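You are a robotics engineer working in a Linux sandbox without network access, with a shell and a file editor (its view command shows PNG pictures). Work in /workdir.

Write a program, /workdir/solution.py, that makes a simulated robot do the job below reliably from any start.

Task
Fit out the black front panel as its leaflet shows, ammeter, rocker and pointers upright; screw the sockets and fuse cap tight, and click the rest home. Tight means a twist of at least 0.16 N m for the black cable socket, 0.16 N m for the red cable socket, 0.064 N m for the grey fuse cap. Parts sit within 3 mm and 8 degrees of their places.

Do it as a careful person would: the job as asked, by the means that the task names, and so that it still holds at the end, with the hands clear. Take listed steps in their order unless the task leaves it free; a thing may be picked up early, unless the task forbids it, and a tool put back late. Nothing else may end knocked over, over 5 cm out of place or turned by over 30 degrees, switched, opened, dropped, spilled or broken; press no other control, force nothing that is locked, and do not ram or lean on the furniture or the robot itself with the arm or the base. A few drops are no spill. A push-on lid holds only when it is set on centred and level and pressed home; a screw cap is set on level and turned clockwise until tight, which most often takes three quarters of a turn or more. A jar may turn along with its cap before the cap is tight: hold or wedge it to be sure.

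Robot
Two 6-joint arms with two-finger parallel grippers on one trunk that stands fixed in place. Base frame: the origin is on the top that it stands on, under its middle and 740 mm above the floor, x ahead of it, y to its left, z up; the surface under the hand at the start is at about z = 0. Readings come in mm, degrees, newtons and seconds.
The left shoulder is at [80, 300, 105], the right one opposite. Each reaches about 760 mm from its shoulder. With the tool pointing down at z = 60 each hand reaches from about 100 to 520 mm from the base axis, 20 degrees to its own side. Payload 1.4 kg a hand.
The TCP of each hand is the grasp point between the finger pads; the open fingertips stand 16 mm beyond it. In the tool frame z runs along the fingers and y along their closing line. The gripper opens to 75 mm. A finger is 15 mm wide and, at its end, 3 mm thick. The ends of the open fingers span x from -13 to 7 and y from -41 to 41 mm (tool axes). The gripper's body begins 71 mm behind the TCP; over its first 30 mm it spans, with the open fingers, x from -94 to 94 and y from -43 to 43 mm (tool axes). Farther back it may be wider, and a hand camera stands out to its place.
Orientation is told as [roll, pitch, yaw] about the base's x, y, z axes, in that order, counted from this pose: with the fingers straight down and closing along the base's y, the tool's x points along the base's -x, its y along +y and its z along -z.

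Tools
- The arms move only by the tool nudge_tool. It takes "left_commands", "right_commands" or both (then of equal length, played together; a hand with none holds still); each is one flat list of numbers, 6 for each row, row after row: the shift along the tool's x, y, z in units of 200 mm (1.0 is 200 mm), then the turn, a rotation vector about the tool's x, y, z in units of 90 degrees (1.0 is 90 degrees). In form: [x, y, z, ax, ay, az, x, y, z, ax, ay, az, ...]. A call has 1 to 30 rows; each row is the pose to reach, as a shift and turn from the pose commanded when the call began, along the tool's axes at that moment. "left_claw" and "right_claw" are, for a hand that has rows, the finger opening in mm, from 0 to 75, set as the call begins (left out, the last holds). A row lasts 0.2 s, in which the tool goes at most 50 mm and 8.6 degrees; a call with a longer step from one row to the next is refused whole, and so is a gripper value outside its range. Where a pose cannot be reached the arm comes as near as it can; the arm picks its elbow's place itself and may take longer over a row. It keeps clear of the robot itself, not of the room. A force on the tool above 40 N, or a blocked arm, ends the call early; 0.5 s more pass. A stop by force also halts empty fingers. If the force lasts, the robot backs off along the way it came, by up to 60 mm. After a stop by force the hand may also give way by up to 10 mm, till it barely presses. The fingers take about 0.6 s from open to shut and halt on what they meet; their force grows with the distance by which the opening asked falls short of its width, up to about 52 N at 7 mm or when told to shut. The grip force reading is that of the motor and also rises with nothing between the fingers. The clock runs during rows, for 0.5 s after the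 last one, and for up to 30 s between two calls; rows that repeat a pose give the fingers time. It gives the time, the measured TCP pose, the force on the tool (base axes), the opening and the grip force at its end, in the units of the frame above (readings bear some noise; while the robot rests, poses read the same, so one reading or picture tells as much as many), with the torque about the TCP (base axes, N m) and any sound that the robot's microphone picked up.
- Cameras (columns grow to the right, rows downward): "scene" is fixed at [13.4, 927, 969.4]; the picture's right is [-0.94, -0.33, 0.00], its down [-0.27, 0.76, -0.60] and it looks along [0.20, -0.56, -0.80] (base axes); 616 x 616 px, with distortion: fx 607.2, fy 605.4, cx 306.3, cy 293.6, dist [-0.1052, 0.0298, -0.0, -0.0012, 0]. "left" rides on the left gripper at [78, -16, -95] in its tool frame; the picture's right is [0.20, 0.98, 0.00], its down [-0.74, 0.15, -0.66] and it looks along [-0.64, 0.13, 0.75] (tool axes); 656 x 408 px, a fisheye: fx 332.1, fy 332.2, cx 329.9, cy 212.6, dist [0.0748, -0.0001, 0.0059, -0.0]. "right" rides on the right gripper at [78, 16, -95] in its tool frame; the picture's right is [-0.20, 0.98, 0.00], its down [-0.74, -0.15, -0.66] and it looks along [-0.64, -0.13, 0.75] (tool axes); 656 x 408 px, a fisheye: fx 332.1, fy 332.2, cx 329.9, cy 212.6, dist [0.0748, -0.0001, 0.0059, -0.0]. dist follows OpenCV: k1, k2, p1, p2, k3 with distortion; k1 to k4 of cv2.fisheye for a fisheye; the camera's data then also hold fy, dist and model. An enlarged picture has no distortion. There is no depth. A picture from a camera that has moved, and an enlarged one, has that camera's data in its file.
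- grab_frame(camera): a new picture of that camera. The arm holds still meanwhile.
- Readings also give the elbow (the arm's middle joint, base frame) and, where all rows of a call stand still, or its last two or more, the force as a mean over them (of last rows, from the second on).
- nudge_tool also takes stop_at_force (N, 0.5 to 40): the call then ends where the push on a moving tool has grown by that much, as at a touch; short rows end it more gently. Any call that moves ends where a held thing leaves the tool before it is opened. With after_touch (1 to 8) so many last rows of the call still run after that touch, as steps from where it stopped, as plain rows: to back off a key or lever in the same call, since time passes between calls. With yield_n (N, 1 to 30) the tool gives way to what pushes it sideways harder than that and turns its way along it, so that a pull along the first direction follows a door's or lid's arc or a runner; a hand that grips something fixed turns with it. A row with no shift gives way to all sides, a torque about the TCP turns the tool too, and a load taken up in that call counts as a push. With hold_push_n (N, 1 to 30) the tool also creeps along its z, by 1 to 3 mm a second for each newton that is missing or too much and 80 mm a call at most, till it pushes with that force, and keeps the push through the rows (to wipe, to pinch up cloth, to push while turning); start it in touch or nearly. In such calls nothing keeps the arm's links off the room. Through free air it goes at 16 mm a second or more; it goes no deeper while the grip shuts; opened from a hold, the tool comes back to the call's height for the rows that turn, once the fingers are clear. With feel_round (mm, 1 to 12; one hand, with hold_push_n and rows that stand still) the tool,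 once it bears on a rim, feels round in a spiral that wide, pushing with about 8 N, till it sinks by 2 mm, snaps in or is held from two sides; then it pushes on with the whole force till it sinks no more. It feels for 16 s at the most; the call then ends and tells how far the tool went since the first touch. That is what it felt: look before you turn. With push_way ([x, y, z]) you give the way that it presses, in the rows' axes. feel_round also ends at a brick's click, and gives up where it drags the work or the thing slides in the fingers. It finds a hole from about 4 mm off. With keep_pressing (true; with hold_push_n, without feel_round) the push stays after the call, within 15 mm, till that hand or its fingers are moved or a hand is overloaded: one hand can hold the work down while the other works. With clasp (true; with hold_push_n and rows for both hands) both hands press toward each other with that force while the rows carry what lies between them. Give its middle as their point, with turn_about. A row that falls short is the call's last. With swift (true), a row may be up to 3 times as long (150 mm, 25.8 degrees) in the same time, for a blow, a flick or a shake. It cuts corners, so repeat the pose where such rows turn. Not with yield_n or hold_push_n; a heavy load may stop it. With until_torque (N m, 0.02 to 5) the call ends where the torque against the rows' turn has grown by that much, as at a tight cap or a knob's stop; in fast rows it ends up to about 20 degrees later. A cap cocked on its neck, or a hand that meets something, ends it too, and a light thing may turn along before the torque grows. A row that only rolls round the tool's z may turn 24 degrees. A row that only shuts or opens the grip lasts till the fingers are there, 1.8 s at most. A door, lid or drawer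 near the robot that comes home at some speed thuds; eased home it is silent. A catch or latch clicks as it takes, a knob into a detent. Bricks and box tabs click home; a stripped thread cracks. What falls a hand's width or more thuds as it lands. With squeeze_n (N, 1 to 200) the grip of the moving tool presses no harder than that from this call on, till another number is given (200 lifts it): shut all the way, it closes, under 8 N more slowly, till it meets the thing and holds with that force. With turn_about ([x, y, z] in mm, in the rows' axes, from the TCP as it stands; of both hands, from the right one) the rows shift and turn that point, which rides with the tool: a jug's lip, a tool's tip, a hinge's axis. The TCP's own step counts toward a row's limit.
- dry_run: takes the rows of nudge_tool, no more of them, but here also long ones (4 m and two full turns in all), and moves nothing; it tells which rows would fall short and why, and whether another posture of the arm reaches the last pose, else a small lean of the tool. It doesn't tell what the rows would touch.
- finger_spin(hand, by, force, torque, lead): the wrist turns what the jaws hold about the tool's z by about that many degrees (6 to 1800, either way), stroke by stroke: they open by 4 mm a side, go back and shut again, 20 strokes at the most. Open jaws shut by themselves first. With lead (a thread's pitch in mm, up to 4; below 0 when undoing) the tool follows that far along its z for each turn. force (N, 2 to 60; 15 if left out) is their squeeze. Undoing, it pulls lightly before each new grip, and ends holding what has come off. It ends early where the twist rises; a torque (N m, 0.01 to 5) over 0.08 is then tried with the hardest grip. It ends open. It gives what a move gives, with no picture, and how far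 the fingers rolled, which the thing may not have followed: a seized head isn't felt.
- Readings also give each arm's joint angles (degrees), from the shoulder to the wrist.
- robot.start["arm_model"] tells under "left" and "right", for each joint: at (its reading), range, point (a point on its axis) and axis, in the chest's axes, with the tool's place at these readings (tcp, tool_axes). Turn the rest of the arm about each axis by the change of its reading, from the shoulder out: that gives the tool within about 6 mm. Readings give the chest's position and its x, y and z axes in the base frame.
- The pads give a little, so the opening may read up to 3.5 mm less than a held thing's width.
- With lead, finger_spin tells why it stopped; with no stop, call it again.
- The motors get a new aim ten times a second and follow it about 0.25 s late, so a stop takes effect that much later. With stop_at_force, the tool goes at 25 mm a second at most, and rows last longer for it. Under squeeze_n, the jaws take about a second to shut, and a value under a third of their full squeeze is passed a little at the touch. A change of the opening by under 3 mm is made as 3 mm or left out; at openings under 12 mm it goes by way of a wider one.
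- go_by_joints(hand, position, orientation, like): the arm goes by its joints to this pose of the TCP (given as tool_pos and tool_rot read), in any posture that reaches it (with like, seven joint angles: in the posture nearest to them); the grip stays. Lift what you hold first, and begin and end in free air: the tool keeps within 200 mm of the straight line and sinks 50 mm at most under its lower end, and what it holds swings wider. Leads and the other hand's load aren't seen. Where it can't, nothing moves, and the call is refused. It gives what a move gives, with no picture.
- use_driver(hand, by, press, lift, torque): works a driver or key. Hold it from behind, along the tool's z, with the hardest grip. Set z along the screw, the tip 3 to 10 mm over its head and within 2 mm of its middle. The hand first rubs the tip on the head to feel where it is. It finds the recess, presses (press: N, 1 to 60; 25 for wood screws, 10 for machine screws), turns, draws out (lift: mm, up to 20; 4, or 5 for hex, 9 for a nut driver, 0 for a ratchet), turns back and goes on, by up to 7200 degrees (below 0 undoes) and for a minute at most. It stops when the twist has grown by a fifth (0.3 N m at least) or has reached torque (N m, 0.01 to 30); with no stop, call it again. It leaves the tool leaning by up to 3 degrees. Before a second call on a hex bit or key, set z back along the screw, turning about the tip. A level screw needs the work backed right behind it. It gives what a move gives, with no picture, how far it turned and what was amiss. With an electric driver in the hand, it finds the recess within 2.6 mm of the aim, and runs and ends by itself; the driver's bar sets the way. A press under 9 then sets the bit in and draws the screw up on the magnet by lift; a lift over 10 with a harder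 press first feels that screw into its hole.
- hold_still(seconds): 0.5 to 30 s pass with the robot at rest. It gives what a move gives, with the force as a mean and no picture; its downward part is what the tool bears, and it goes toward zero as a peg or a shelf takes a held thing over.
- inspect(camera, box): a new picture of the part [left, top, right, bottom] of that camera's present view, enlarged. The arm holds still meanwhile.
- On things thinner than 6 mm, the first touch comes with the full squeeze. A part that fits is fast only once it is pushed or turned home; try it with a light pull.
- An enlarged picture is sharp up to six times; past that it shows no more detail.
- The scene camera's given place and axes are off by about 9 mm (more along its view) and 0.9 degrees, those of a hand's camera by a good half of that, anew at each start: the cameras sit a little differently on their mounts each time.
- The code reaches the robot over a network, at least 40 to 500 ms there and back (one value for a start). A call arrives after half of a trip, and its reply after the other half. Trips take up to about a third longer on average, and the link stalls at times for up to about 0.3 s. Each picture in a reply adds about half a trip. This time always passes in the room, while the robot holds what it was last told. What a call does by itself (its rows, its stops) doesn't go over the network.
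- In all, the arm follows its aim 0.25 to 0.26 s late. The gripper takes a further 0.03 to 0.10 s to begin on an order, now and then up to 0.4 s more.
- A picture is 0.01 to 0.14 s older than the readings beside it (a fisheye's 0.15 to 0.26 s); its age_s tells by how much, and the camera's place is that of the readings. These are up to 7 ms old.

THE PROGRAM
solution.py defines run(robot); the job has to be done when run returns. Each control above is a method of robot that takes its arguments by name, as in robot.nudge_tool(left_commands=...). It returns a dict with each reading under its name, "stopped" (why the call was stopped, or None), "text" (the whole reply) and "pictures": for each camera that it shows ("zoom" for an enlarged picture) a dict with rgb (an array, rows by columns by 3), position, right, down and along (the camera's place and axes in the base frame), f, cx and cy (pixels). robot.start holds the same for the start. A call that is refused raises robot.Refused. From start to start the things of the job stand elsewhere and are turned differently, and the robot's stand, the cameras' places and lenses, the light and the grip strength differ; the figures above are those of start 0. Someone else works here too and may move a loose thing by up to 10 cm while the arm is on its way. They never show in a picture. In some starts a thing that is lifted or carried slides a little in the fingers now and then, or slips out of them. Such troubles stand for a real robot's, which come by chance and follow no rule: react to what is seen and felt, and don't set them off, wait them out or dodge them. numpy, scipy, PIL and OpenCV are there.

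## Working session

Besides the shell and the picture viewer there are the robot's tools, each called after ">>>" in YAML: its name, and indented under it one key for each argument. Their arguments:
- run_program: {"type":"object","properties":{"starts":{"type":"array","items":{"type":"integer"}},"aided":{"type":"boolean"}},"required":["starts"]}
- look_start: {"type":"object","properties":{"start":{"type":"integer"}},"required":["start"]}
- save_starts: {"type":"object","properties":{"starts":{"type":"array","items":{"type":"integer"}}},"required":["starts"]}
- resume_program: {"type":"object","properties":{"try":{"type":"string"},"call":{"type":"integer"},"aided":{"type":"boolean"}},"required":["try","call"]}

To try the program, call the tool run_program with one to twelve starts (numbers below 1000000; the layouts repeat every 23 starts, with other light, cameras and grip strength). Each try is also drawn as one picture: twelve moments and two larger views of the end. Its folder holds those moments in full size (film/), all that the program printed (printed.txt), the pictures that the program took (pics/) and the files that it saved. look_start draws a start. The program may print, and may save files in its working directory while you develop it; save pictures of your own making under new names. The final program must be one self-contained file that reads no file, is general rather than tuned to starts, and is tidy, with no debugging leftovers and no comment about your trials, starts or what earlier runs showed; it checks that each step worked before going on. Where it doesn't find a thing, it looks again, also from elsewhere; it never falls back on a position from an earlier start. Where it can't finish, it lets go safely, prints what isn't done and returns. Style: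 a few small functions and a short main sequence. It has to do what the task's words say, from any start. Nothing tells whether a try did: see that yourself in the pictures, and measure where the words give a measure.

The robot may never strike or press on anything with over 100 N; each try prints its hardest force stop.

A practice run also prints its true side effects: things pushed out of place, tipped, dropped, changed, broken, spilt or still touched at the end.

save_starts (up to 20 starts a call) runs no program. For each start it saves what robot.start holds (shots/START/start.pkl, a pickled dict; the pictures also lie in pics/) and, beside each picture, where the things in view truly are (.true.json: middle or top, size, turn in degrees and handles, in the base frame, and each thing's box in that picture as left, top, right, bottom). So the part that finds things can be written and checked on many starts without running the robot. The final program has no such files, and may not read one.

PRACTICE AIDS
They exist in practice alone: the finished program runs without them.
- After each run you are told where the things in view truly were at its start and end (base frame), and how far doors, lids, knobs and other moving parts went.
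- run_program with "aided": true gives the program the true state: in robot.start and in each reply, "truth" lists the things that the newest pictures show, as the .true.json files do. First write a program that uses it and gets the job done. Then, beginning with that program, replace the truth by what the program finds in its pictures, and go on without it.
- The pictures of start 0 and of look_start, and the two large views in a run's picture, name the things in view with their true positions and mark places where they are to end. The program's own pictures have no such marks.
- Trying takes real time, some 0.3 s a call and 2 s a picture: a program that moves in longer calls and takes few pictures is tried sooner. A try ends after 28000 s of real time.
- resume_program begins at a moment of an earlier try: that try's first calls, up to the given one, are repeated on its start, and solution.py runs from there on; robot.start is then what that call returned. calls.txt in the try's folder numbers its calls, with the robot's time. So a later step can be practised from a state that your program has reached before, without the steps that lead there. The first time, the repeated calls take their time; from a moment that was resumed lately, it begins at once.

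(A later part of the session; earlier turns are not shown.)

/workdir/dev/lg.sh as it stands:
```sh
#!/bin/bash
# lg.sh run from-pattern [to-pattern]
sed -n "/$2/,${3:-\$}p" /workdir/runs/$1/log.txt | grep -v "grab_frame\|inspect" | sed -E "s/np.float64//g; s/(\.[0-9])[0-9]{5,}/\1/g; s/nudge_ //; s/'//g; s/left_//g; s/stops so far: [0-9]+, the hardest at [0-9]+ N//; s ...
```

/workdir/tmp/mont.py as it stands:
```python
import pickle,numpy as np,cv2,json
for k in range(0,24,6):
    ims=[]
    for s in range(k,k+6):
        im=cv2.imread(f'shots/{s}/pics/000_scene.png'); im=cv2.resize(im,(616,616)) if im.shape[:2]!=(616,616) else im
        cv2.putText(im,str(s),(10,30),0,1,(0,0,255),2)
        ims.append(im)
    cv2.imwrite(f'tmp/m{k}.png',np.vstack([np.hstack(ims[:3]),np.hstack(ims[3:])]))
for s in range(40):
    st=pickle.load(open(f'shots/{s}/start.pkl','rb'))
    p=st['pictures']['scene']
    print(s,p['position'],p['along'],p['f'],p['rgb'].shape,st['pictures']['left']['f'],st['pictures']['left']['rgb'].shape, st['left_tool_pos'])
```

```bash
cd /workdir; cat dev/bench.py dev/panel.py dev/match.py dev/models.py
```

```text
# ---------------------------------------------------------------- the loose parts on the table

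FLAT = np.eye(3)[:2]
ON_TABLE = (4, 4, 0.7, 1, 1, 10)
TABLE = np.stack(np.meshgrid(np.arange(20, 640, 4.0), np.arange(-180, 820, 4.0), 12.0,
                             indexing="ij"), -1)[:, :, 0]
# Bearing and range from the arm's foot, then the stance of the look.
SURVEY = [(-50, 200, 280, -5), (-42, 420, 350, 10), (-15, 470, 350, 10), (15, 260, 330, 0, -20, 90),
          (45, 430, 350, 10), (65, 220, 280, -5), (0, 170, 280, -5)]


def polar(bearing, distance):
    return apply(upright(*FOOT[:2], bearing), (distance, 0, 0))


def things_in(views, panel):
    """The places on the table where most views show something other than its plain top."""
    busy = []
    for view in views:
        image = np.sqrt(view.rgb / view.table + 0.05)
        size = int(view.lens["f"] / 16) | 1
        plain = cv2.medianBlur(np.uint8(np.clip(image * 150, 0, 255)), 2 * size + 1) / 150
        odd = np.float32(ramp(norm(image - plain, axis=2), 0.05, 0.3)) * view.clear
        odd, u = cv2.GaussianBlur(odd, (0, 0), size / 7), view.pixels(TABLE)
        seen = (norm(TABLE - view.camera[:3, 3], axis=2) < 520) & (view.sample(u, view.clear) > 0.9)
        busy.append(np.ma.masked_where(~seen, view.sample(u, odd)))
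    busy = np.ma.median(np.ma.stack(busy), 0).filled(0)
    x, y, _ = np.moveaxis(apply(inv(panel), TABLE), -1, 0)
    busy[(x > -135) & (abs(y) < 120) | (x > 140) & (abs(y + 275) > 85)] = 0
    busy = cv2.GaussianBlur(busy, (0, 0), 1.5)
    return TABLE[(busy == cv2.dilate(busy, np.ones((7, 7)))) & (busy > 0.05)]


def best_match(patch, shape, poses, axes=FLAT, reach=25):
    return max((patch.match(shape, pose, axes, reach) for pose in poses), key=lambda pair: pair[0])


def identify(views, place, parts, wanted):
    """For each part, how well it suits the thing at a place, and its pose there."""
    def worth(view):
        ring = view.pixels(place + circle(40, 0, n=8))[None]
        return view.scale(shift(*place)) * (view.sample(ring, view.clear).mean() - 0.4)

    patches = [Patch(view, place, 72) for view in sorted(views, key=worth)[:-4:-1] if worth(view) > 0]
    shown = {hue for hue in HUES for patch in patches if patch.colours[hue].sum() > 20}
    for part in parts if patches else ():
        if part.name.split()[0] not in HUES.keys() - shown:
            poses = part.lies(*place[:2], part.rests if part is wanted else part.rests[:part.usual])
            score, pose = best_match(patches[0], part.shape, poses, reach=max(25, part.shape.radius))
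            scores = [patch.match(part.shape, pose, FLAT, 6)[0] for patch in patches[1:]]
            yield np.mean([score, *scores]), part, oriented(patches[0].view, part, pose)


def oriented(view, part, pose):
    """The pose, turned about the part's own axis to where its mark shows best."""
    if not part.mark or pose[2, 2] < 0.4:
        return pose
    step = 90 * len(set(part.widths)) if part.square else 1
    poses = [pose @ turn(z=angle) for angle in range(0, 360, step)]
    light, dark = (view.sample(view.pixels(np.array([apply(T, points) for T in poses]))).min(2).mean(1)
                   for points in part.mark)
    return poses[np.argmax(light - dark)]


class Bench:
    """What is known of the table: the panel, the parts still loose and other things."""

    def __init__(self, arm, panel):
        self.arm, self.panel = arm, panel
        self.loose, self.places, self.things, self.guesses = list(PARTS), {}, [], []

    def look(self, *aim):
        view = self.arm.look(*aim)
        view.cover(FIXTURE, self.panel)
        view.cover(STAND, np.eye(4))
        return view

    def seat(self, part):
        return self.panel @ shift(*part.seat)

    def survey(self, wanted=None, swing=0):
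        """Looks over the whole table and notes which part each thing on it may be."""
        views = []
        for bearing, distance, *stance in SURVEY:
            self.arm.travel(gaze(polar(bearing + swing, distance), *stance), left_claw=0)
            views.append(self.look())
        self.things, self.places = things_in(views, self.panel), {}
        ours = [place for place in self.things if apply(inv(self.panel), place)[1] > -385]
        self.guesses = [match for place in ours for match in identify(views, place, self.loose, wanted)]
        self.assign()

    def assign(self):
        """Gives each loose part that has no place the best of the guesses left."""
        for score, part, pose in sorted(self.guesses, key=lambda match: -match[0]):
            taken = [p.middle(T) for p, T in self.places.items()]
            free = all(norm(part.middle(pose) - place) > 22 for place in taken)
            if score > 0.13 and free and part in self.loose and part not in self.places:
                self.places[part] = pose
                note("guess", part.name, score, part.middle(pose), pose[2, 2], heading(pose[:, 0]))
        taken = [p.middle(T) for p, T in self.places.items()]
        self.things = [place for place in self.things if all(norm(place - p) > 48 for p in taken)]

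    def measure(self, part):
        """Takes a close look at a part; where it is not, that place is given up."""
        place = part.middle(self.places.pop(part))
        self.guesses = [(score, p, T) for score, p, T in self.guesses
                        if p is not part or norm(p.middle(T) - place) > 25]
        view = self.look(place, 60)
        found = sorted(identify([view], place, self.loose, part), key=lambda match: -match[0])
        note("measure", part.name, [(p.name, round(s, 2)) for s, p, _ in found[:3]])
        for score, seen, pose in found:
            if seen is part and score > max(0.25, 0.85 * found[0][0]):
                pose, support = fit(view, part.shape, pose, ON_TABLE)
                note("  at", part.middle(pose), "low", apply(pose, part.shape.corners)[:, 2].min(), "tilt", pose[2, 2], "yaw", heading(oriented(view, part, pose)[:, 0]), support)
                show(view, part.shape, oriented(view, part, pose), part)
                if support > 0.2:
                    self.places[part] = oriented(view, part, pose)
        return part in self.places

    def confirm(self, part):
        """The pose of a part, seen from just over it, which must not have moved much."""
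        pose = self.places[part]
        view = self.look(part.middle(pose), 60)
        score, pose = Patch(view, part.middle(pose), 72).match(part.shape, pose, FLAT, 12)
        pose, support = fit(view, part.shape, pose, ON_TABLE)
        note("confirm", part.middle(pose) - part.middle(self.places[part]), six(inv(self.places[part]) @ pose)[3:], score, support)
        show(view, part.shape, pose, part)
        if score < 0.2 or support < 0.2:
            raise Mishap(f"the {part.name} is not where it was")
        self.places[part] = pose
        return pose

    def find(self, part):
        """Looks at the places where a part may be, and over the whole table when they run out."""
        for swing in (None, 0, 12, -12):
            if swing is not None:
                self.survey(part, swing)
            for _ in range(3):
                if part in self.places:
                    self.arm.travel(gaze(part.middle(self.places[part]), 230), left_claw=75)
                    if self.measure(part):
                        return True
                    self.assign()
        return False
# ---------------------------------------------------------------- the panel

PANEL_VIEWS = [(290, 10, 0, 0), (200, 0, 0, 0), (210, 0, -20, 75), (210, 25, 5, 90),
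               (250, 10, 20, 30), (200, 0, 15, -70), (220, 25, -10, -80), (240, 25, -15, 0)]


def darkest_patch(view):
    """Where a dark slab of the panel's size lies on the lighter table."""
    xs, ys = np.arange(0, 700, 4.0), np.arange(0, 800, 4.0)
    cells = np.stack(np.meshgrid(xs, ys, [PANEL_TOP], indexing="ij"), -1).reshape(-1, 3)
    seen = view.shows(cells).reshape(len(xs), -1)
    grey = view.sample(view.pixels(cells).reshape(len(xs), -1, 2)).max(2)
    dark = np.where(grey < 0.62 * np.percentile(grey[seen], 75), 1.0, -1.0) * seen
    inner, outer = (cv2.boxFilter(dark, -1, size, normalize=False) for size in ((47, 57), (67, 77)))
    score = (2 * inner - outer) * np.outer(abs(xs - 330) < 130, abs(ys - 400) < 200)
    i, j = np.unravel_index(score.argmax(), dark.shape)
    return shift(xs[i], ys[j], PANEL_TOP)


def sight_panel(arm, view, guess, doubt):
    """Fits the panel near a guess that may be off by doubt mm; a good fit counts as a sighting."""
    rng, best = np.random.default_rng(0), (guess, 0.0)
    for k in range(1 + int(doubt / 2)):
        start = guess @ shift(*rng.normal(size=2) * doubt * min(k, 1))
        start = align(view, PANEL, start, doubt * np.array([1, 1, 0.4, 0.17, 0.17, 0.17]))
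        found = fit(view, PANEL, start, (30, 30, 20, 6, 6, 6), reaches=(3, 2, 1.5, 1, 0.5, 0.5))
        best = max(best, found, key=lambda pair: pair[1])
        if best[1] > 0.72:
            break
    note("panel", six(best[0]), best[1], k)
    if best[1] < 0.6:
        return None
    arm.sightings.append((arm.read, inv(best[0]) @ view.camera))
    return best[0]


def find_panel(arm):
    """Finds the panel, and calibrates the arm by looking at it from several sides."""
    panel, middle = None, np.array([330, 400, PANEL_TOP])
    for stance in PANEL_VIEWS * 2:
        arm.travel(gaze(middle, *stance), left_claw=75)
        view = arm.look()
        guess = darkest_patch(view) if panel is None else panel
        seen = sight_panel(arm, view, guess, 16 / (1 + len(arm.sightings)))
        if seen is not None:
            panel = arm.calibrate(seen)
            middle = panel[:3, 3]
        if len(arm.sightings) == len(PANEL_VIEWS):
            break
    return panel
# ---------------------------------------------------------------- recognising parts

HUES = {"red": 2, "yellow": 46, "green": 138, "blue": 224}


def ramp(value, zero, one):
    return np.clip((value - zero) / (one - zero), 0, 1)


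def colour_maps(rgb):
    """How well each pixel, given relative to the table's colour, suits each colour's name."""
    red, green, blue = np.moveaxis(rgb, -1, 0)
    hue, top = heading((2 * red - green - blue, 1.732 * (green - blue))), rgb.max(-1)
    vivid = ramp((top - rgb.min(-1)) / (top + 0.15), 0.14, 0.3)
    maps = {name: vivid * ramp(abs(wrap(hue - own)), 32, 16) for name, own in HUES.items()}
    maps["dark"] = (1 - vivid) * ramp(top, 0.72, 0.5)
    maps["pale"] = 1 - vivid - maps["dark"]
    maps["metal"] = (1 - vivid) * ramp(top, 0.95, 0.82) * ramp(top, 0.2, 0.35)
    maps["round"] = maps["pale"] * ramp(top, 1.3, 1.15)
    return maps


def edge_maps(image, faint):
    """Two maps that hold each edge's direction, and its strength up to one."""
    dx, dy = (cv2.Sobel(image, -1, *order, scale=1 / 8) for order in ((1, 0), (0, 1)))
    power = (dx * dx + dy * dy).sum(2) + faint ** 2
    return (dx * dx - dy * dy).sum(2) / power, (2 * dx * dy).sum(2) / power


class Patch:
    """The piece of a view round a point, set square to the line of sight."""

    def __init__(self, view, point, radius):
        self.view, self.eye, sight = view, view.camera[:3, 3], point - view.camera[:3, 3]
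        side = np.cross(view.camera[:3, 1], sight)
        self.axes = np.array([a / norm(a) for a in (side, np.cross(sight, side), sight)])
        self.fine = np.clip(0.8 * view.scale(shift(*point)), 0.8, 1.6)
        self.focal, self.half = self.fine * norm(sight), int(radius * self.fine)
        steps = np.arange(-2 * self.half, 2 * self.half + 1) / (2 * self.fine)
        pixels = view.pixels(point + np.dstack(np.meshgrid(steps, steps)) @ self.axes[:2])
        self.rgb = cv2.pyrDown(view.sample(pixels))
        self.clear = view.sample(pixels[::2, ::2], view.clear)
        lit = self.rgb[self.clear > 0.5] / view.table
        lit = np.clip(np.percentile(lit.min(1), 65), 0.6, 1.5) if len(lit) else 1
        self.rgb /= np.float32(view.table * lit)
        self.colours = colour_maps(self.rgb)
        self.edges = edge_maps(np.sqrt(self.rgb + 0.05), 0.022)

    def pixels(self, points):
        local = (points - self.eye) @ self.axes.T
        return local[..., :2] / local[..., 2:] * self.focal + self.half

    def paint(self, shape, pose):
        """A small picture of a shape, as one mask for each colour, and that picture's corner."""
        u, level = self.pixels(apply(pose, shape.corners)), apply(inv(pose), self.eye)[2]
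        corner = np.floor(u.min(0) - 4 * self.fine)
        size = np.ceil(u.max(0) + 4 * self.fine - corner).astype(int)
        names = list(dict.fromkeys(colour for colour, _ in shape.solids))
        label = np.zeros(size[::-1] * 3, np.uint8)
        for colour, points in sorted(shape.solids, key=lambda s: -abs(s[1][:, 2].mean() - level)):
            hull = np.int32(16 * (3 * (self.pixels(apply(pose, points)) - corner) + 1))
            cv2.fillConvexPoly(label, cv2.convexHull(hull), 1 + names.index(colour), shift=4)
        return {name: cv2.resize(np.float32(label == k), size, interpolation=cv2.INTER_AREA)
                for k, name in enumerate(["round", *names])}, corner

    def match(self, shape, pose, axes, reach=25):
        """How well a shape suits the patch, and its best pose, slid along two given axes."""
        masks, corner = self.paint(shape, pose)
        if max(masks["round"].shape) > len(self.rgb):
            return 0.0, pose

        def total(image, mask):
            return cv2.matchTemplate(np.float32(image * self.clear), mask, cv2.TM_CCORR)

        def mean(found, mask, unseen):
            spare = 0.1 * mask.sum() + 12 * self.fine
            return (found + unseen * spare) / (total(1, mask) + spare)

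        drawn = edge_maps(cv2.GaussianBlur(np.dstack(list(masks.values())), (0, 0), 0.6), 0.25)
        outline = mean(sum(map(total, self.edges, drawn)), np.hypot(*drawn), 0)
        rim = cv2.dilate(1 - masks["round"], np.ones((int(7 * self.fine) | 1,) * 2))
        masks["round"] *= rim
        colours = [mean(total(self.colours[name], mask), mask, 0.6)
                   for name, mask in masks.items() if name]
        score = outline * (np.mean(colours, 0) + np.min(colours, 0)) / 2
        rows, columns = np.indices(score.shape)
        near = np.hypot(columns - corner[0], rows - corner[1]) < reach * self.fine
        _, best, _, place = cv2.minMaxLoc(score * near)
        middle = apply(pose, shape.middle)
        slope = self.pixels(middle + axes) - self.pixels(middle)
        return best, shift(*np.linalg.solve(slope.T, place - corner) @ axes) @ pose
PANEL_TOP = 50.0


def panel_shape():
    dots = [(-2 + r * np.cos(a), y + r * np.sin(a)) for y, r in ((54, 22), (-4, 18))
            for a in np.radians(np.arange(-120, 121, 24))] + [(-103, 60), (-103, -60)]
    strokes = [((x - i, y - j, 0), (x + i, y + j, 0)) for x, y in dots
               for i, j in ((0.1, 0), (0, 0.1))]
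    strokes += [((x, -82, 0), (x, 82, 0)) for x in (108.7, -34.8)]
    strokes += [((-28, y, 0), (102, y, 0)) for y in (88.8, -88.8)]
    outlines = [circle(20.3, 0, 72, y, 16) for y in (-22, -64)]
    return Shape([("dark", block(230, 190, -20, 0))], outlines, strokes, step=4)


def finger_shape(side):
    sections = [(16, -4.5, 7, 0, 3), (-10, -27.5, 7.3, 0.5, 7), (-33, -45, 9, 1, 11),
                (-56, -94, 11, 0, 25), (-80, -94, 11, 0, 27)]
    rings = [[(x, side * y, z) for x in s[:2] for y in s[2:]] for z, *s in sections]
    return Shape([("dark", np.array(a + b, float)) for a, b in zip(rings, rings[1:])])


PANEL = panel_shape()
# The panel's base, its clamps and the rack beside it, in the panel's frame.
FIXTURE = Shape([(None, points) for points in (
    block(230, 190, -20, 0), block(262, 231, -50, -40), block(141, 37, -50, -36, y=-170),
    *(block(21, 22, -40, 5, x, y) for x in (-95, 95) for y in (-101, 101)))], step=50)
# The left arm's foot and the trunk, in the base frame.
STAND = Shape([(None, block(74, 204, 0, 20, 60, 300)), (None, lathe((70, 0), (70, 130)) + FOOT * (1, 1, 0)),
               (None, lathe((120, 0), (120, 400)))], step=50)
FINGERS = {side: finger_shape(side) for side in (1, -1)}
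```

```bash
cd /workdir; cat dev/vis.py; cat dev/ls.sh dev/ins.sh dev/mont.py; ls runs/022_start13
```

```text
# ---------------------------------------------------------------- shapes


def circle(diameter, z, x=0.0, y=0.0, n=32):
    a = np.linspace(0, 2 * np.pi, n, endpoint=False)
    return np.c_[x + diameter / 2 * np.cos(a), y + diameter / 2 * np.sin(a), np.full(n, z)]


def oblong(length, width, z, x=0.0, y=0.0):
    return np.array([[x + i * length / 2, y + j * width / 2, z]
                     for i, j in ((1, 1), (-1, 1), (-1, -1), (1, -1))])


def lathe(*rings):
    return np.vstack([circle(*ring) for ring in rings])


def block(length, width, low, high, x=0.0, y=0.0):
    return np.vstack([oblong(length, width, z, x, y) for z in (low, high)])


def trace(a, b, step):
    """Points along the line from a to b, each with the line's direction."""
    n = max(1, round(norm(b - a) / step))
    points = a + np.outer((np.arange(n) + 0.5) / n, b - a)
    return np.c_[points, np.tile((b - a) / norm(b - a), (n, 1))]


class Shape:
    """Coloured convex solids, with outlines and white strokes drawn on faces that look up."""

    def __init__(self, solids, outlines=(), strokes=(), step=1.5):
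        self.solids, self.corners = solids, np.vstack([points for _, points in solids])
        self.middle = (self.corners.min(0) + self.corners.max(0)) / 2
        self.radius = norm(self.corners - self.middle, axis=1).max()
        self.planes, edges = [], []
        for _, points in solids:
            hull = ConvexHull(points)
            self.planes.append(np.unique(hull.equations.round(4), axis=0))
            normal = hull.equations[:, :3]
            for face, k in np.ndindex(*hull.neighbors.shape):
                other = hull.neighbors[face, k]
                bend = normal[face] @ normal[other]
                if other > face and bend < 0.9999:
                    ends = points[np.delete(hull.simplices[face], k)]
                    edges += [[*s, *normal[face], *normal[other], bend < 0.85, 0]
                              for s in trace(*ends, step)]
        sides = [(a, b, 0) for loop in outlines for a, b in zip(loop, np.roll(loop, 1, 0))]
        for a, b, white in sides + [(a, b, 1) for a, b in np.array(strokes, float)]:
            edges += [[*s, 0, 0, 1, 0, 0, 1, 1, white] for s in trace(a, b, step)]
        self.edges = np.array(edges)

    def hits(self, eye, points, margin=0.0):
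        """For each solid, the share of the way from eye to each point at which it is met."""
        found = []
        for planes in self.planes:
            rate = (points - eye) @ planes[:, :3].T + 1e-12
            share = -(planes[:, :3] @ eye + planes[:, 3] - margin) / rate
            enter = np.where(rate < 0, share, 0).max(1)
            found.append(np.where(enter < np.where(rate > 0, share, 9).min(1), enter, np.inf))
        return np.array(found)

    def seen_edges(self, eye):
        e = self.edges
        one, other = (((eye - e[:, :3]) * e[:, k:k + 3]).sum(1) > 0 for k in (6, 9))
        e = e[(one != other) | (one & (e[:, 12] > 0))]
        return e[self.hits(eye, e[:, :3], -0.05).min(0) > 1]


# ---------------------------------------------------------------- pictures


def to_pixels(lens, points):
    """Where points, given in the camera's own axes, appear in its picture."""
    side = norm(points[..., :2], axis=-1, keepdims=True) + 1e-9
    if "dist" in lens:
        angle = np.arctan2(side, points[..., 2:])
        radius = angle * np.polyval([*lens["dist"][3::-1], 1], angle ** 2)
    else:
        radius = side / np.maximum(points[..., 2:], 1e-3)
    focal = lens["f"], lens.get("fy", lens["f"])
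    return points[..., :2] / side * radius * focal + (lens["cx"], lens["cy"])


class View:
    """A picture, the pose of its camera and the (shape, pose) pairs that block its sight."""

    def __init__(self, picture, camera, screens=()):
        self.lens, self.camera, self.screens = picture, camera, list(screens)
        self.rgb = cv2.GaussianBlur(picture["rgb"].astype(np.float32), (0, 0), 0.7)
        self.clear = np.pad(np.ones(np.subtract(self.rgb.shape[:2], 2), np.float32), 1)
        for shape, pose in self.screens:
            self.cover(shape, pose)

    def cover(self, shape, pose):
        """Strikes what a shape hides out of the map of clear pixels."""
        for _, points in shape.solids:
            points = apply(inv(self.camera) @ pose, points)
            chords = np.linspace(points[:, None], points[None], 9).reshape(-1, 3)
            chords = chords[chords[:, 2] > 0.2 * norm(chords, axis=1)]
            if len(chords):
                hull = cv2.convexHull(np.int32(to_pixels(self.lens, chords)))
                cv2.fillConvexPoly(self.clear, hull, 0)
                cv2.polylines(self.clear, [hull], True, 0, int(self.lens["f"] / 60))

    @property
    def table(self):
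        """The colour of the table: that of most of the plain, lighter pixels."""
        rgb = self.rgb[::6, ::6][self.clear[::6, ::6] > 0]
        light = rgb.min(1)
        return np.median(rgb[light >= np.percentile(light, 40)], 0)

    def pixels(self, points):
        return to_pixels(self.lens, apply(inv(self.camera), points))

    def sample(self, pixels, image=None):
        maps = pixels.astype(np.float32)
        return cv2.remap(self.rgb if image is None else image, maps[..., 0], maps[..., 1],
                         cv2.INTER_LINEAR, borderMode=cv2.BORDER_REPLICATE)

    def shows(self, points):
        u = self.pixels(points)
        seen = ((u > 3) & (u < np.array(self.rgb.shape[1::-1]) - 4)).all(1)
        for shape, pose in self.screens:
            back = inv(pose)
            seen &= shape.hits(apply(back, self.camera[:3, 3]), apply(back, points), 1.5).min(0) > 1
        return seen

    def edges(self, shape, pose):
        """Visible edge points of a shape, their pixels, normals and which are white strokes."""
        e = shape.seen_edges((inv(pose) @ self.camera)[:3, 3])
        e = e[self.shows(apply(pose, e[:, :3]))]
        u = self.pixels(apply(pose, e[:, :3]))
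        along = self.pixels(apply(pose, e[:, :3] + 0.1 * e[:, 3:6])) - u
        across = along[:, ::-1] * (1, -1) / (norm(along, axis=1, keepdims=True) + 1e-9)
        return e[:, :3], u, across, e[:, 13] > 0

    def scale(self, pose):
        """Pixels to the millimetre at a pose."""
        return self.lens["f"] / norm(pose[:3, 3] - self.camera[:3, 3])


def match_edges(view, shape, pose, reach):
    """Looks across each visible edge, up to reach mm, for where the picture has it."""
    points, u, across, white = view.edges(shape, pose)
    if len(points) < 8:
        return None
    scale = view.scale(pose)
    span = max(reach * scale, 2.0)
    steps = np.arange(-int(2 * span + 3 * scale) - 8, int(2 * span + 3 * scale) + 9) / 2
    profile = np.sqrt(view.sample(u[:, None] + steps[:, None] * across[:, None]) + 10)
    blur = 2 * max(0.8, span / 10)
    strength = norm(gaussian_filter1d(profile, blur, 1, order=1), axis=2) * blur
    line = gaussian_filter1d(profile.min(2), 2 * max(0.6, 0.4 * scale), 1)
    line -= grey_opening(line, size=(1, int(2 * max(6, 3.5 * scale)) | 1))
    strength[white] = line[white] / 2
    left, peak, right = strength[:, :-2], strength[:, 1:-1], strength[:, 2:]
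    steps = steps[1:-1]
    peaks = peak * ((peak >= left) & (peak > right) & (abs(steps) <= span))
    best = np.arange(len(u)), (np.sqrt(peaks) * np.exp(-(steps / span) ** 2)).argmax(1)
    bulge = (right - left)[best] / np.maximum(2 * peak - left - right, 1e-6)[best]
    offset = steps[best[1]] + np.clip(bulge, -1, 1) / 4
    weight = peaks[best] ** 2 / (peaks[best] ** 2 + 0.25 ** 2)
    return points, across, (u * across).sum(1) + offset, weight, max(span / 4, 0.5)


def align(view, shape, start, slack, tries=1500):
    """The pose near start whose white strokes best cover the picture's, by a narrowing search."""
    rng, size = np.random.default_rng(0), view.scale(start)
    grey = np.sqrt(view.rgb.min(2) + 10)
    ground = cv2.morphologyEx(grey, cv2.MORPH_OPEN, np.ones((int(max(6, 4 * size)) | 1,) * 2))
    marks = (grey - ground > 1) & (ground < 0.85 * np.percentile(grey, 95))
    gap = cv2.distanceTransform((~marks).astype(np.uint8), cv2.DIST_L2, 3) / size
    eye = (inv(start) @ view.camera)[:3, 3]
    for width in (1, 0.5, 0.3, 0.2, 0.12, 0.07, 0.04):
        points, u, _, white = view.edges(shape, start)
        if white.sum() < 8:
            break
        slopes = np.array([view.pixels(apply(start @ motion(probe), points[white])) - u[white]
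                           for probe in np.eye(6) * 0.01]) / 0.01
        moves = rng.normal(size=(tries, 6)) * slack * width
        moves[0] = 0
        far = view.sample(u[white] + np.tensordot(moves, slopes, 1), gap)
        start = start @ motion(moves[np.minimum(far, 1 + 5 * width).mean(1).argmin()])
    return start


def fit(view, shape, start, slack, axes=np.eye(4), reaches=(2, 1.3, 0.8, 0.5, 0.4)):
    """Lays a shape onto a picture's edges, near start (slack: six spreads along and about axes).

    Returns its pose and the share of its visible edges that the picture bears out."""
    pivot = shift(*apply(start, shape.middle) - axes[:3, 3]) @ axes
    x, support, local = np.zeros(6), 0.0, inv(pivot) @ start
    for reach in reaches:
        matches = match_edges(view, shape, pivot @ motion(x) @ local, reach)
        if matches is None:
            return start, 0.0
        points, across, aim, weight, spread = matches
        errors = np.array([(view.pixels(apply(pivot @ motion(x + probe) @ local, points))
                            * across).sum(1) - aim for probe in np.eye(7, 6, -1) * 0.01]) / spread
        error, slope = errors[0], (errors[1:] - errors[0]).T / 0.01
        prior, change = np.diag(10 / np.square(slack)), np.zeros(6)
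        for _ in range(6):
            trust = weight / (1 + (error + slope @ change) ** 2)
            change = -np.linalg.solve((slope.T * trust) @ slope + prior,
                                      (slope.T * trust) @ error + prior @ x)
        x += change
        support = np.mean(weight * (abs(error + slope @ change) < 2))
    return pivot @ motion(x) @ local, support
#!/bin/bash
# condensed log: run from [to]
W=600 /workdir/dev/lg.sh "$@" | python3 -c "
import sys,re
n='';out=[]
for l in sys.stdin:
    l=l.strip()
    if l.startswith('#'):
        n=l.split()[0];m=re.search(r' w [\d.]+ [\d.]+ (.+)',l)
        if m: out.append(n+'!'+re.sub(r'; the commanded pose is now the measured one|\(left hand\)|stopped in ','',m.group(1))[:${X:-110}])
        elif 'dry_run' in l and 'every row' not in l: out.append('dry!')
        continue
    if l.startswith(('guess','plan direct','local','above','dipped','dragged','righted','grasp off')) and not ${A:-0}: continue
    l=re.sub(r'(\d\.\d)\d(?=[ \]])',r'\1',l) if '[' in l and not l.startswith(('measure','in hand','seen','at')) else l
    if l.startswith('measure'): l=re.sub(r'[()\[\]]','',l.split('[',1)[1])[:${M:-32}]
    if l.startswith('at '): l=re.sub(r'(\d+)\.\d+(?=[ \]].*low)',r'\1',l).replace('tilt','t').replace('yaw','y')
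    if l.startswith('====='): out.append('\n'+n+' '+l)
    else: out.append(l.replace('[ ','[').replace(' ]',']'))
print(' | '.join(out))"
#!/bin/bash
for r in "$@"; do echo "## $r"; grep -v "grab_frame\|inspect" runs/$r/log.txt | python3 -c "
import sys,re
o=''
for l in sys.stdin:
    l=re.sub(r'^\[ *\d+\] ','',l.strip()); v=[float(x) for x in re.findall(r'-?\d+\.?\d*',l.split('[')[-1])] if '[' in l else []
    k=l.split(' ')[0]
    if k=='=====': o+='\n'+l[6:]+': '
    if k=='above': o+='\n   '+l.split()[1]+' '
    if k in('above','dipped','dragged','righted','wiggled','sunk'): o+=f'{k[:2]}({v[0]:.1f} {v[1]:.1f} {v[2]:.1f}'+(f' r{v[3]:.0f},{v[4]:.0f},{v[5]:.1f}' if k in('righted','sunk') else '')+') '
    if k=='shoved': o+=f'sh{l.split()[1]}({v[2]:.1f}) '
    if k=='seen': o+=l
    if k=='MISHAP': o+=l[:70]
    if 'heard' in l: o+=re.search('heard: \w+',l)[0]+' '
print(o)"; done
import sys,cv2,numpy as np
# mont.py out cols scale files...
out,cols,sc=sys.argv[1],int(sys.argv[2]),float(sys.argv[3]);fs=sys.argv[4:]
ims=[cv2.imread(f) for f in fs]
H=max(i.shape[0] for i in ims);W=max(i.shape[1] for i in ims)
o=[]
for f,i in zip(fs,ims):
    c=np.zeros((H,W,3),np.uint8);c[:i.shape[0],:i.shape[1]]=i
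    c=cv2.resize(c,None,fx=sc,fy=sc,interpolation=cv2.INTER_AREA if sc<1 else cv2.INTER_CUBIC)
    cv2.putText(c,f.split('/')[-1][:-4][:28],(4,14),0,.5,(255,0,255),1,cv2.LINE_AA);o.append(c)
while len(o)%cols:o.append(o[0]*0)
cv2.imwrite(out,np.vstack([np.hstack(o[k:k+cols]) for k in range(0,len(o),cols)]))
calls.pkl
calls.txt
film
film.png
log.txt
pics
printed.txt
recs.pkl
s033_greenlens.png
s036_greenlens.png
s041_greenlens.png
s053_greenlens.png
s064_greenlens.png
s075_greenlens.png
s087_greenlens.png
s098_greenlens.png
s109_greenlens.png
s121_greenlens.png
s132_greenlens.png
s144_greenlens.png
s158_greenlens.png
s161_blacksocket.png
s163_blacksocket.png
s172_blacksocket.png
s175_blacksocket.png
s228_blacksocket.png
s230_fuse.png
s232_fuse.png
s238_fuse.png
s240_fuse.png
s261_fuse.png
s263_fusecap.png
s265_fusecap.png
s289_fusecap.png
s291_fusecap.png
s300_fusecap.png
s302_fusecap.png
s314_fusecap.png
s362_fusecap.png
solution.py
state031.pkl
state144.pkl
state158.pkl
state182.pkl
state228.pkl
state249.pkl
state261.pkl
state322.pkl
```

```bash
cd /workdir; dev/ls.sh 022_start13 "=====" | cut -c1-7000
```

```text
 ===== green lens | green lens 0.46 yellow lens 0.18 | at [187 334 6] low -1.0 t -0.09 y -85.78 0.51 | plan 8.11 5.83 lean 95.0 tilt -0.45 direct | confirm [-1.4 0.1 -0.3] [0.3 0.0 0.0] 0.4 0.64 | in hand [-0.94 1.26 -0.63 1.23 -0.72 0.17] 0.8 lean 94.28 pad [1.34 -0.75 23.9] [np.float32(0.8) np.float32(0.42) np.float32(0.47) np.float32(0.14) np.float32(0.3) np.float32(0.57)] | folding [23.6 -1.4 47.4] 38.78 | folding [22.3 -1.8 47.2] 38.37 | folding [21.9 0.5 48.8] 27.41 | folding [20.8 -0.0 54.7] 15.9 | folding [20.9 -0.3 51.9] 4.69 | folding [21.2 -0.7 48.0] -6.34 | in hand [-22.54 0.26 26.48 -0.31 92.22 -1.56] 0.73 lean 92.23 pad [1.67 -0.63 23.98] [np.float32(0.22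) np.float32(0.17) np.float32(0.18) np.float32(0.15) np.float32(0.17) np.float32(0.19) np.float32(0.25) np.float32(0.13) np.float32(0.27) np.float32(0.13) np.float32(0.33) np.float32(0.07) np.float32(0.31) np.float32(0.15) np.float32(0.38) np.float32(0.21) np.float32(0.73) np.float32(0.49)] | folding [23.4 -2.1 45.7] 37.32 | folding [22.3 -2.2 45.3] 37.21 | folding [21.7 -0.5 47.5] 26.09 | folding [21.9 -0.1 47.1] 15.11 | folding [21.1 -1.4 50.8] 4.1 | folding [21.5 -1.7 46.8] -6.73 | in hand [-22.07 0.23 25.85 -0.31 90.7 -0.48] 0.7 lean 90.7 pad [1.58 -0.8 23.77] [np.float32(0.18) np.float32(0.12) np.float32(0.14) np.float32(0.12) np.float32(0.1) np.float32(0.21) np.float32(0.14) np.float32(0.16) np.float32(0.16) np.float32(0.14) np.float32(0.3) np.float32(0.22) np.float32(0.34) np.float32(0.17) np.float32(0.4) np.float32(0.21) np.float32(0.7) np.float32(0.44)] | folding [23.4 1.4 44.8] 35.96 | folding [22.0 1.6 45.1] 35.77 | folding [21.5 3.6 48.0] 25.53 | folding [22.0 3.6 49.0] 14.15 | folding [21.1 3.0 51.0] 3.58 | folding [21.5 2.6 48.6] -6.85 | in hand [-22.3 0.31 23.22 0.79 83.23 -0.61] 0.4 lean 83.23 pad [2.27 -0.73 23.79] [np.float32(0.23) np.float32(0.21) np.float32(0.18) np.float32(0.19) np.float32(0.16) np.float32(0.15) np.float32(0.16) np.float32(0.15) np.float32(0.31) np.float32(0.13) np.float32(0.32) np.float32(0.1) np.float32(0.3) np.float32(0.25) np.float32(0.4) np.float32(0.21)] | folding [23.8 0.5 46.0] 28.27 | folding [21.9 1. 46.5] 28.18 | folding [22.0 0.5 47.8] 19.44 | folding [21.6 -1.0 48.7] 10.73 | folding [20.6 -1.5 51.4] 1.89 | folding [-12.8 -4.5 63.2] -15.3 | in hand [-21.32 0.13 24.52 -0.36 87.7 -0.74] 0.73 lean 87.7 pad [1.68 -0.75 23.54] [np.float32(0.21) np.float32(0.15) np.float32(0.15) np.float32(0.13) np.float32(0.22) np.float32(0.15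) np.float32(0.24) np.float32(0.12) np.float32(0.31) np.float32(0.1) np.float32(0.34) np.float32(0.09) np.float32(0.45) np.float32(0.23) np.float32(0.73) np.float32(0.48)] | folding [23.3 1.4 46.2] 32.86 | folding [21.4 2.0 46.3] 32.54 | folding [21.6 1.4 45.0] 23.17 | folding [21.6 0.5 47.1] 13.02 | folding [20.5 -1.0 50.4] 3.35 | folding [20.4 -0.9 48.2] -6.03 | in hand [-21.74 0.08 23.63 -0.08 87.05 -0.1] 0.73 lean 87.05 pad [1.29 -0.82 23.39] [np.float32(0.15) np.float32(0.17) np.float32(0.16) np.float32(0.11) np.float32(0.21) np.float32(0.15) np.float32(0.22) np.float32(0.11) np.float32(0.28) np.float32(0.15) np.float32(0.35) np.float32(0.17) np.float32(0.51) np.float32(0.26) np.float32(0.73) np.float32(0.23)] | folding [23.1 1.1 43.8] 32.35 | folding [21.1 1.5 43.6] 32.06 | folding [21.2 0.7 43.6] 22.92 | folding [21.5 -0.5 43.6] 12.83 | folding [20.8 -1.8 45.3] 3.24 | folding [20.4 -1.7 43.1] -6.24 | in hand [-22.06 -0.02 23.1 -0.1 86.15 0.25] 0.78 lean 86.15 pad [1.28 -0.89 23.31] [np.float32(0.13) np.float32(0.17) np.float32(0.16) np.float32(0.12) np.float32(0.15) np.float32(0.14) np.float32(0.23) np.float32(0.15) np.float32(0.35) np.float32(0.11) np.float32(0.32) np.float32(0.19) np.float32(0.53) np.float32(0.26) np.float32(0.78) np.float32(0.45)] | folding [23.1 1.3 47.0] 30.98 | folding [21.0 1.4 47.0] 30.58 | folding [21.4 1.3 45.6] 21.62 | folding [21.6 -0.0 47.9] 11.87 | folding [20.2 -0.9 52.7] 2.51 | folding [20.5 -1.6 49.8] -6.97 | in hand [-21.95 -0.08 22.5 0.04 85.11 0.35] 0.75 lean 85.11 pad [1.17 -0.89 23.21] [np.float32(0.14) np.float32(0.16) np.float32(0.12) np.float32(0.1) np.float32(0.11) np.float32(0.13) np.float32(0.21) np.float32(0.12) np.float32(0.35) np.float32(0.12) np.float32(0.38) np.float32(0.16) np.float32(0.51) np.float32(0.24) np.float32(0.75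) np.float32(0.26)] | folding [22.7 1.0 46.4] 30.39 | folding [20.7 1.1 46.4] 30.32 | folding [21.2 0.6 46.8] 21.34 | folding [21.3 -1.2 47.3] 12.4 | folding [20.9 -2.3 48.1] 2.94 | folding [20.4 -2.0 47.9] -6.04 | in hand [-22.03 -0.08 22.07 0.12 84.14 0.22] 0.79 lean 84.14 pad [1.23 -0.84 23.19] [np.float32(0.16) np.float32(0.13) np.float32(0.14) np.float32(0.13) np.float32(0.14) np.float32(0.15) np.float32(0.2) np.float32(0.14) np.float32(0.39) np.float32(0.11) np.float32(0.38) np.float32(0.21) np.float32(0.48) np.float32(0.28) np.float32(0.79) np.float32(0.43)] | folding [23.1 -1.4 44.3] 28.68 | folding [21.1 -0.9 44.8] 28.62 | folding [21.2 -2.1 48.4] 19.98 | folding [21.4 -3.4 47.9] 11.0 | folding [20.5 -4.7 51.7] 1.79 | folding [20.6 -4.5 49.2] -6.58 | in hand [-21.87 -0.03 21.6 -0.01 83.07 0.1] 0.8 lean 83.07 pad [1.22 -0.84 23.12] [np.float32(0.17) np.float32(0.15) np.float32(0.1) np.float32(0.12) np.float32(0.19) np.float32(0.14) np.float32(0.23) np.float32(0.12) np.float32(0.44) np.float32(0.13) np.float32(0.39) np.float32(0.26) np.float32(0.48) np.float32(0.33) np.float32(0.8) np.float32(0.42)] | touch [0.0 -0.1 5.4 -0.0 -0.0 0.1] | pressed 20 [-2.8 -3.0 19.6 1.7 -1.0 0.1] | pressed 27 [-3.3 -3.4 21.2 1.8 -1.2 0.0] | pressed 34 [-3.5 -5.1 24.3 2.2 -1.4 0.1] | seen [-1.35 -0.94 -1.73 0.12 -0.63 0.05] 0.16 | 
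#157 ===== black socket | black socket 0.62 red socket 0.2 | at [238 584 16] low -0.29 t 1.0 y -2.19 0.43 | plan 2.59 1.67 lean 0.0 tilt 0.34 direct | confirm [-1.7 -1.8 0.4] [-0.1 0.2 -0.3] 0.5 0.41 | in hand [1.03 -1.39 0.56 -0.05 -1.42 -0.42] 0.51 lean 1.25 pad [-0.14 1.16 21.16] [np.float32(0.51) np.float32(0.26) np.float32(0.33) np.float32(0.22) np.float32(0.45) np.float32(0.22)] | in hand [-0.24 -0.32 0.27 -0.69 1.05 -0.6] 0.47 lean 0.68 pad [-0.3 1.22 20.91] [np.float32(0.47) np.float32(0.24) np.float32(0.26) np.float32(0.25) np.float32(0.24) np.float32(0.18)] | wiggled 0 [-2.0 0.7 -7.2 0.5 0.2 -0.5] | sunk 0 [-0.0 0.6 -11.4 0.4 -0.4 0.1] | eased 0 [0.1 0.2 -11.2 0.3 -0.6 0.2] | range -204 42 True | stroke 0 -> 41.0 total 41.0 z -3.37 Tz -0.04 0.06 None | stroke -204 -> 41.52 total 286.52 z -3.58 Tz 0.0 0.07 None | stroke -204 -> 41.53 total 532.05 z -2.53 Tz 0.05 0.03 None | #207!row 25 : the torque grew by the amount asked | stroke -204 -> -26.52 total 709.53 z -1.85 Tz 0.04 -0.24 stopped in row 25 (left hand): the torque grew by the amount asked; the commanded pose is now the measured one | curve 0.1:-0.17 0.3:-0.04 0.4:0.11 0.8:0.25 2.3:0.32 3.6:0.34 5.5:0.27 6.9:0.32 7.6:0.55 7.9:0.65 8.3:0.86 9.0:0.91 10.3:1.01 11.0:1.07 13.5:0.99 14.6:0.98 | seen [-0.97 -0.14 -0.85 -0.19 0.24 -0.64] 0.43 | 
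#227 ===== fuse | fuse 0.43 fuse cap 0.06 ammeter  | at [381 122 19] low 0.17 t 1.0 y 1.41 0.52 | plan 2.83 1.8 lean 0.0 tilt -0.32 direct | confirm [-0.6 2.3 0.1] [0.1 -0.9 1.6] 0.4 0.55 | in hand [-1.63 -1.41 0.44 -1.41 0.59 0.05] 0.63 lean 1.51 pad [1.46 0.9 30.24] [np.float32(0.63) np.float32(0.38) np.float32(0.14) np.float32(0.28) np.float32(0.39) np.float32(0.44)] | in hand [-0.71 -1.89 1.37 -1.1 0.49 0.] 0.71 lean 2.71 pad [1.92 2.24 28.94] [np.float32(0.71) np.float32(0.47) np.float32(0.4) np.float32(0.36) np.float32(0.42) np.float32(0.36)] | wiggled 0 [-1.5 -1.0 -7.8 -0.3 1.0 -0.1] | sunk 0 [0.4 -0.4 -15.1 -0.1 -0.2 -0.1] | sunk 0 [0.8 -0.7 -21.8 -0.3 -0.3 0.0] | eased 0 [0.7 -0.6 -22.2 -0.1 -0.3 0.] | touch [0.8 0.3 -0.5 0.0 0.0 0.0] | pressed 20 [0.8 0.8 1.6 -0.1 0.1 -0.1] | pressed 27 [1.5 1.3 3.0 -0.4 0.3 -0.0] | pressed 34 [2.4 1.2 6.4 -0.5 0.9 -0.] | seen [0.33 0.4 0.97 1.1 1.07 -0.04] 0.45 | 
#260 ===== fuse cap | fuse cap 0.38 ammeter 0.13 yello | at [367 554 9] low 0.17 t 1.0 y 7.14 0.48 | plan 2.62 1.7 lean 0.0 tilt -0.04 direct | confirm [-5.0 3. 0.] [-0.0 0.0 -0.1] 0.0 0.01 | MISHAP the fuse cap is not where it was | ammeter 0.12 fuse cap 0.04 rocke | ammeter 0.03 fuse cap 0.01 rocke |  | fuse cap 0.46 ammeter 0.13 yello | at [424 553 9] low 0.0 t 1.0 y -2.7 0.45 | plan 3.13 2.21 lean 0.0 tilt 0.16 direct | confirm [-0.3 -0.4 -0.1] [-0.1 0.1 -0.7] 0.3 0.43 | in hand [-0.95 -0.39 -0.53 -0.26 0.02 -0.03] 0.57 lean 0.26 pad [0.95 -0.38 12.85] [np.float32(0.57) np.float32(0.34) np.float32(0.46) np.float32(0.25) np.float32(0.47) np.float32(0.15)] | in hand [0.08 -0.73 0.6 -0.79 0.15 -0.02] 0.48 lean 1.04 pad [0.84 0.18 12.25] [np.float32(0.48) np.float32(0.16) np.float32(0.34) np.float32(0.2) np.float32(0.36) np.float32(0.27)] | wiggled 150 [0.5 0.5 6.4 -0.1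 -0.8 -0.8] | sunk 150 [1.9 -0.1 6.5 -0.2 -0.2 -0.4] | eased 150 [1.2 -0.5 7.1 -0.3 0.1 -0.3] | MISHAP the fuse cap did not go in | in hand [-0.12 0.41 -0.18 0.59 -0.07 0.02] 0.44 lean 0.45 pad [0.97 -0.1 12.43] [np.float32(0.44) np.float32(0.22) np.float32(0.36) np.float32(0.19) np.float32(0.3) np.float32(0.18)] | wiggled 270 [-1.5 0.9 -3.4 1.0 0.0 0.2] | sunk 270 [-1.5 2.6 -4.0 0.8 -0.2 -0.1] | eased 270 [-1.4 2.3 -3.4 0.7 -0.2 0.1] | range -72 168 True | stroke 0 -> 167.93 total 167.93 z -0.68 Tz -0.06 -0.02 None | stroke -72 -> 167.67 total 407.59 z -1.97 Tz -0.08 0.08 None | #341!row 19 : the torque grew by the amount asked | stroke -72 -> 60.83 total 540.42 z -0.81 Tz -0.02 -0.11 stopped in row 19 (left hand): the torque grew by the amount asked; the commanded pose is now the measured one | curve -0.1:-0.07 0.1:0.07 0.8:0.13 2.2:0.10 3.9:0.10 5.2:0.13 6.7:0.16 7.5:0.28 8.1:0.35 8.7:0.45 10.1:0.45 12.1:0.45 13.4:0.46 15.1:0.42 16.7:0.44 17.8:0.44 | seen [-0.23 1.16 -0.51 0.13 0.34 -0.05] 0.37
```

```bash
cd /workdir; python3 dev/mont.py tmp/m.png 7 0.7 runs/022_start13/s*greenlens.png
```

```text
(no output)
```

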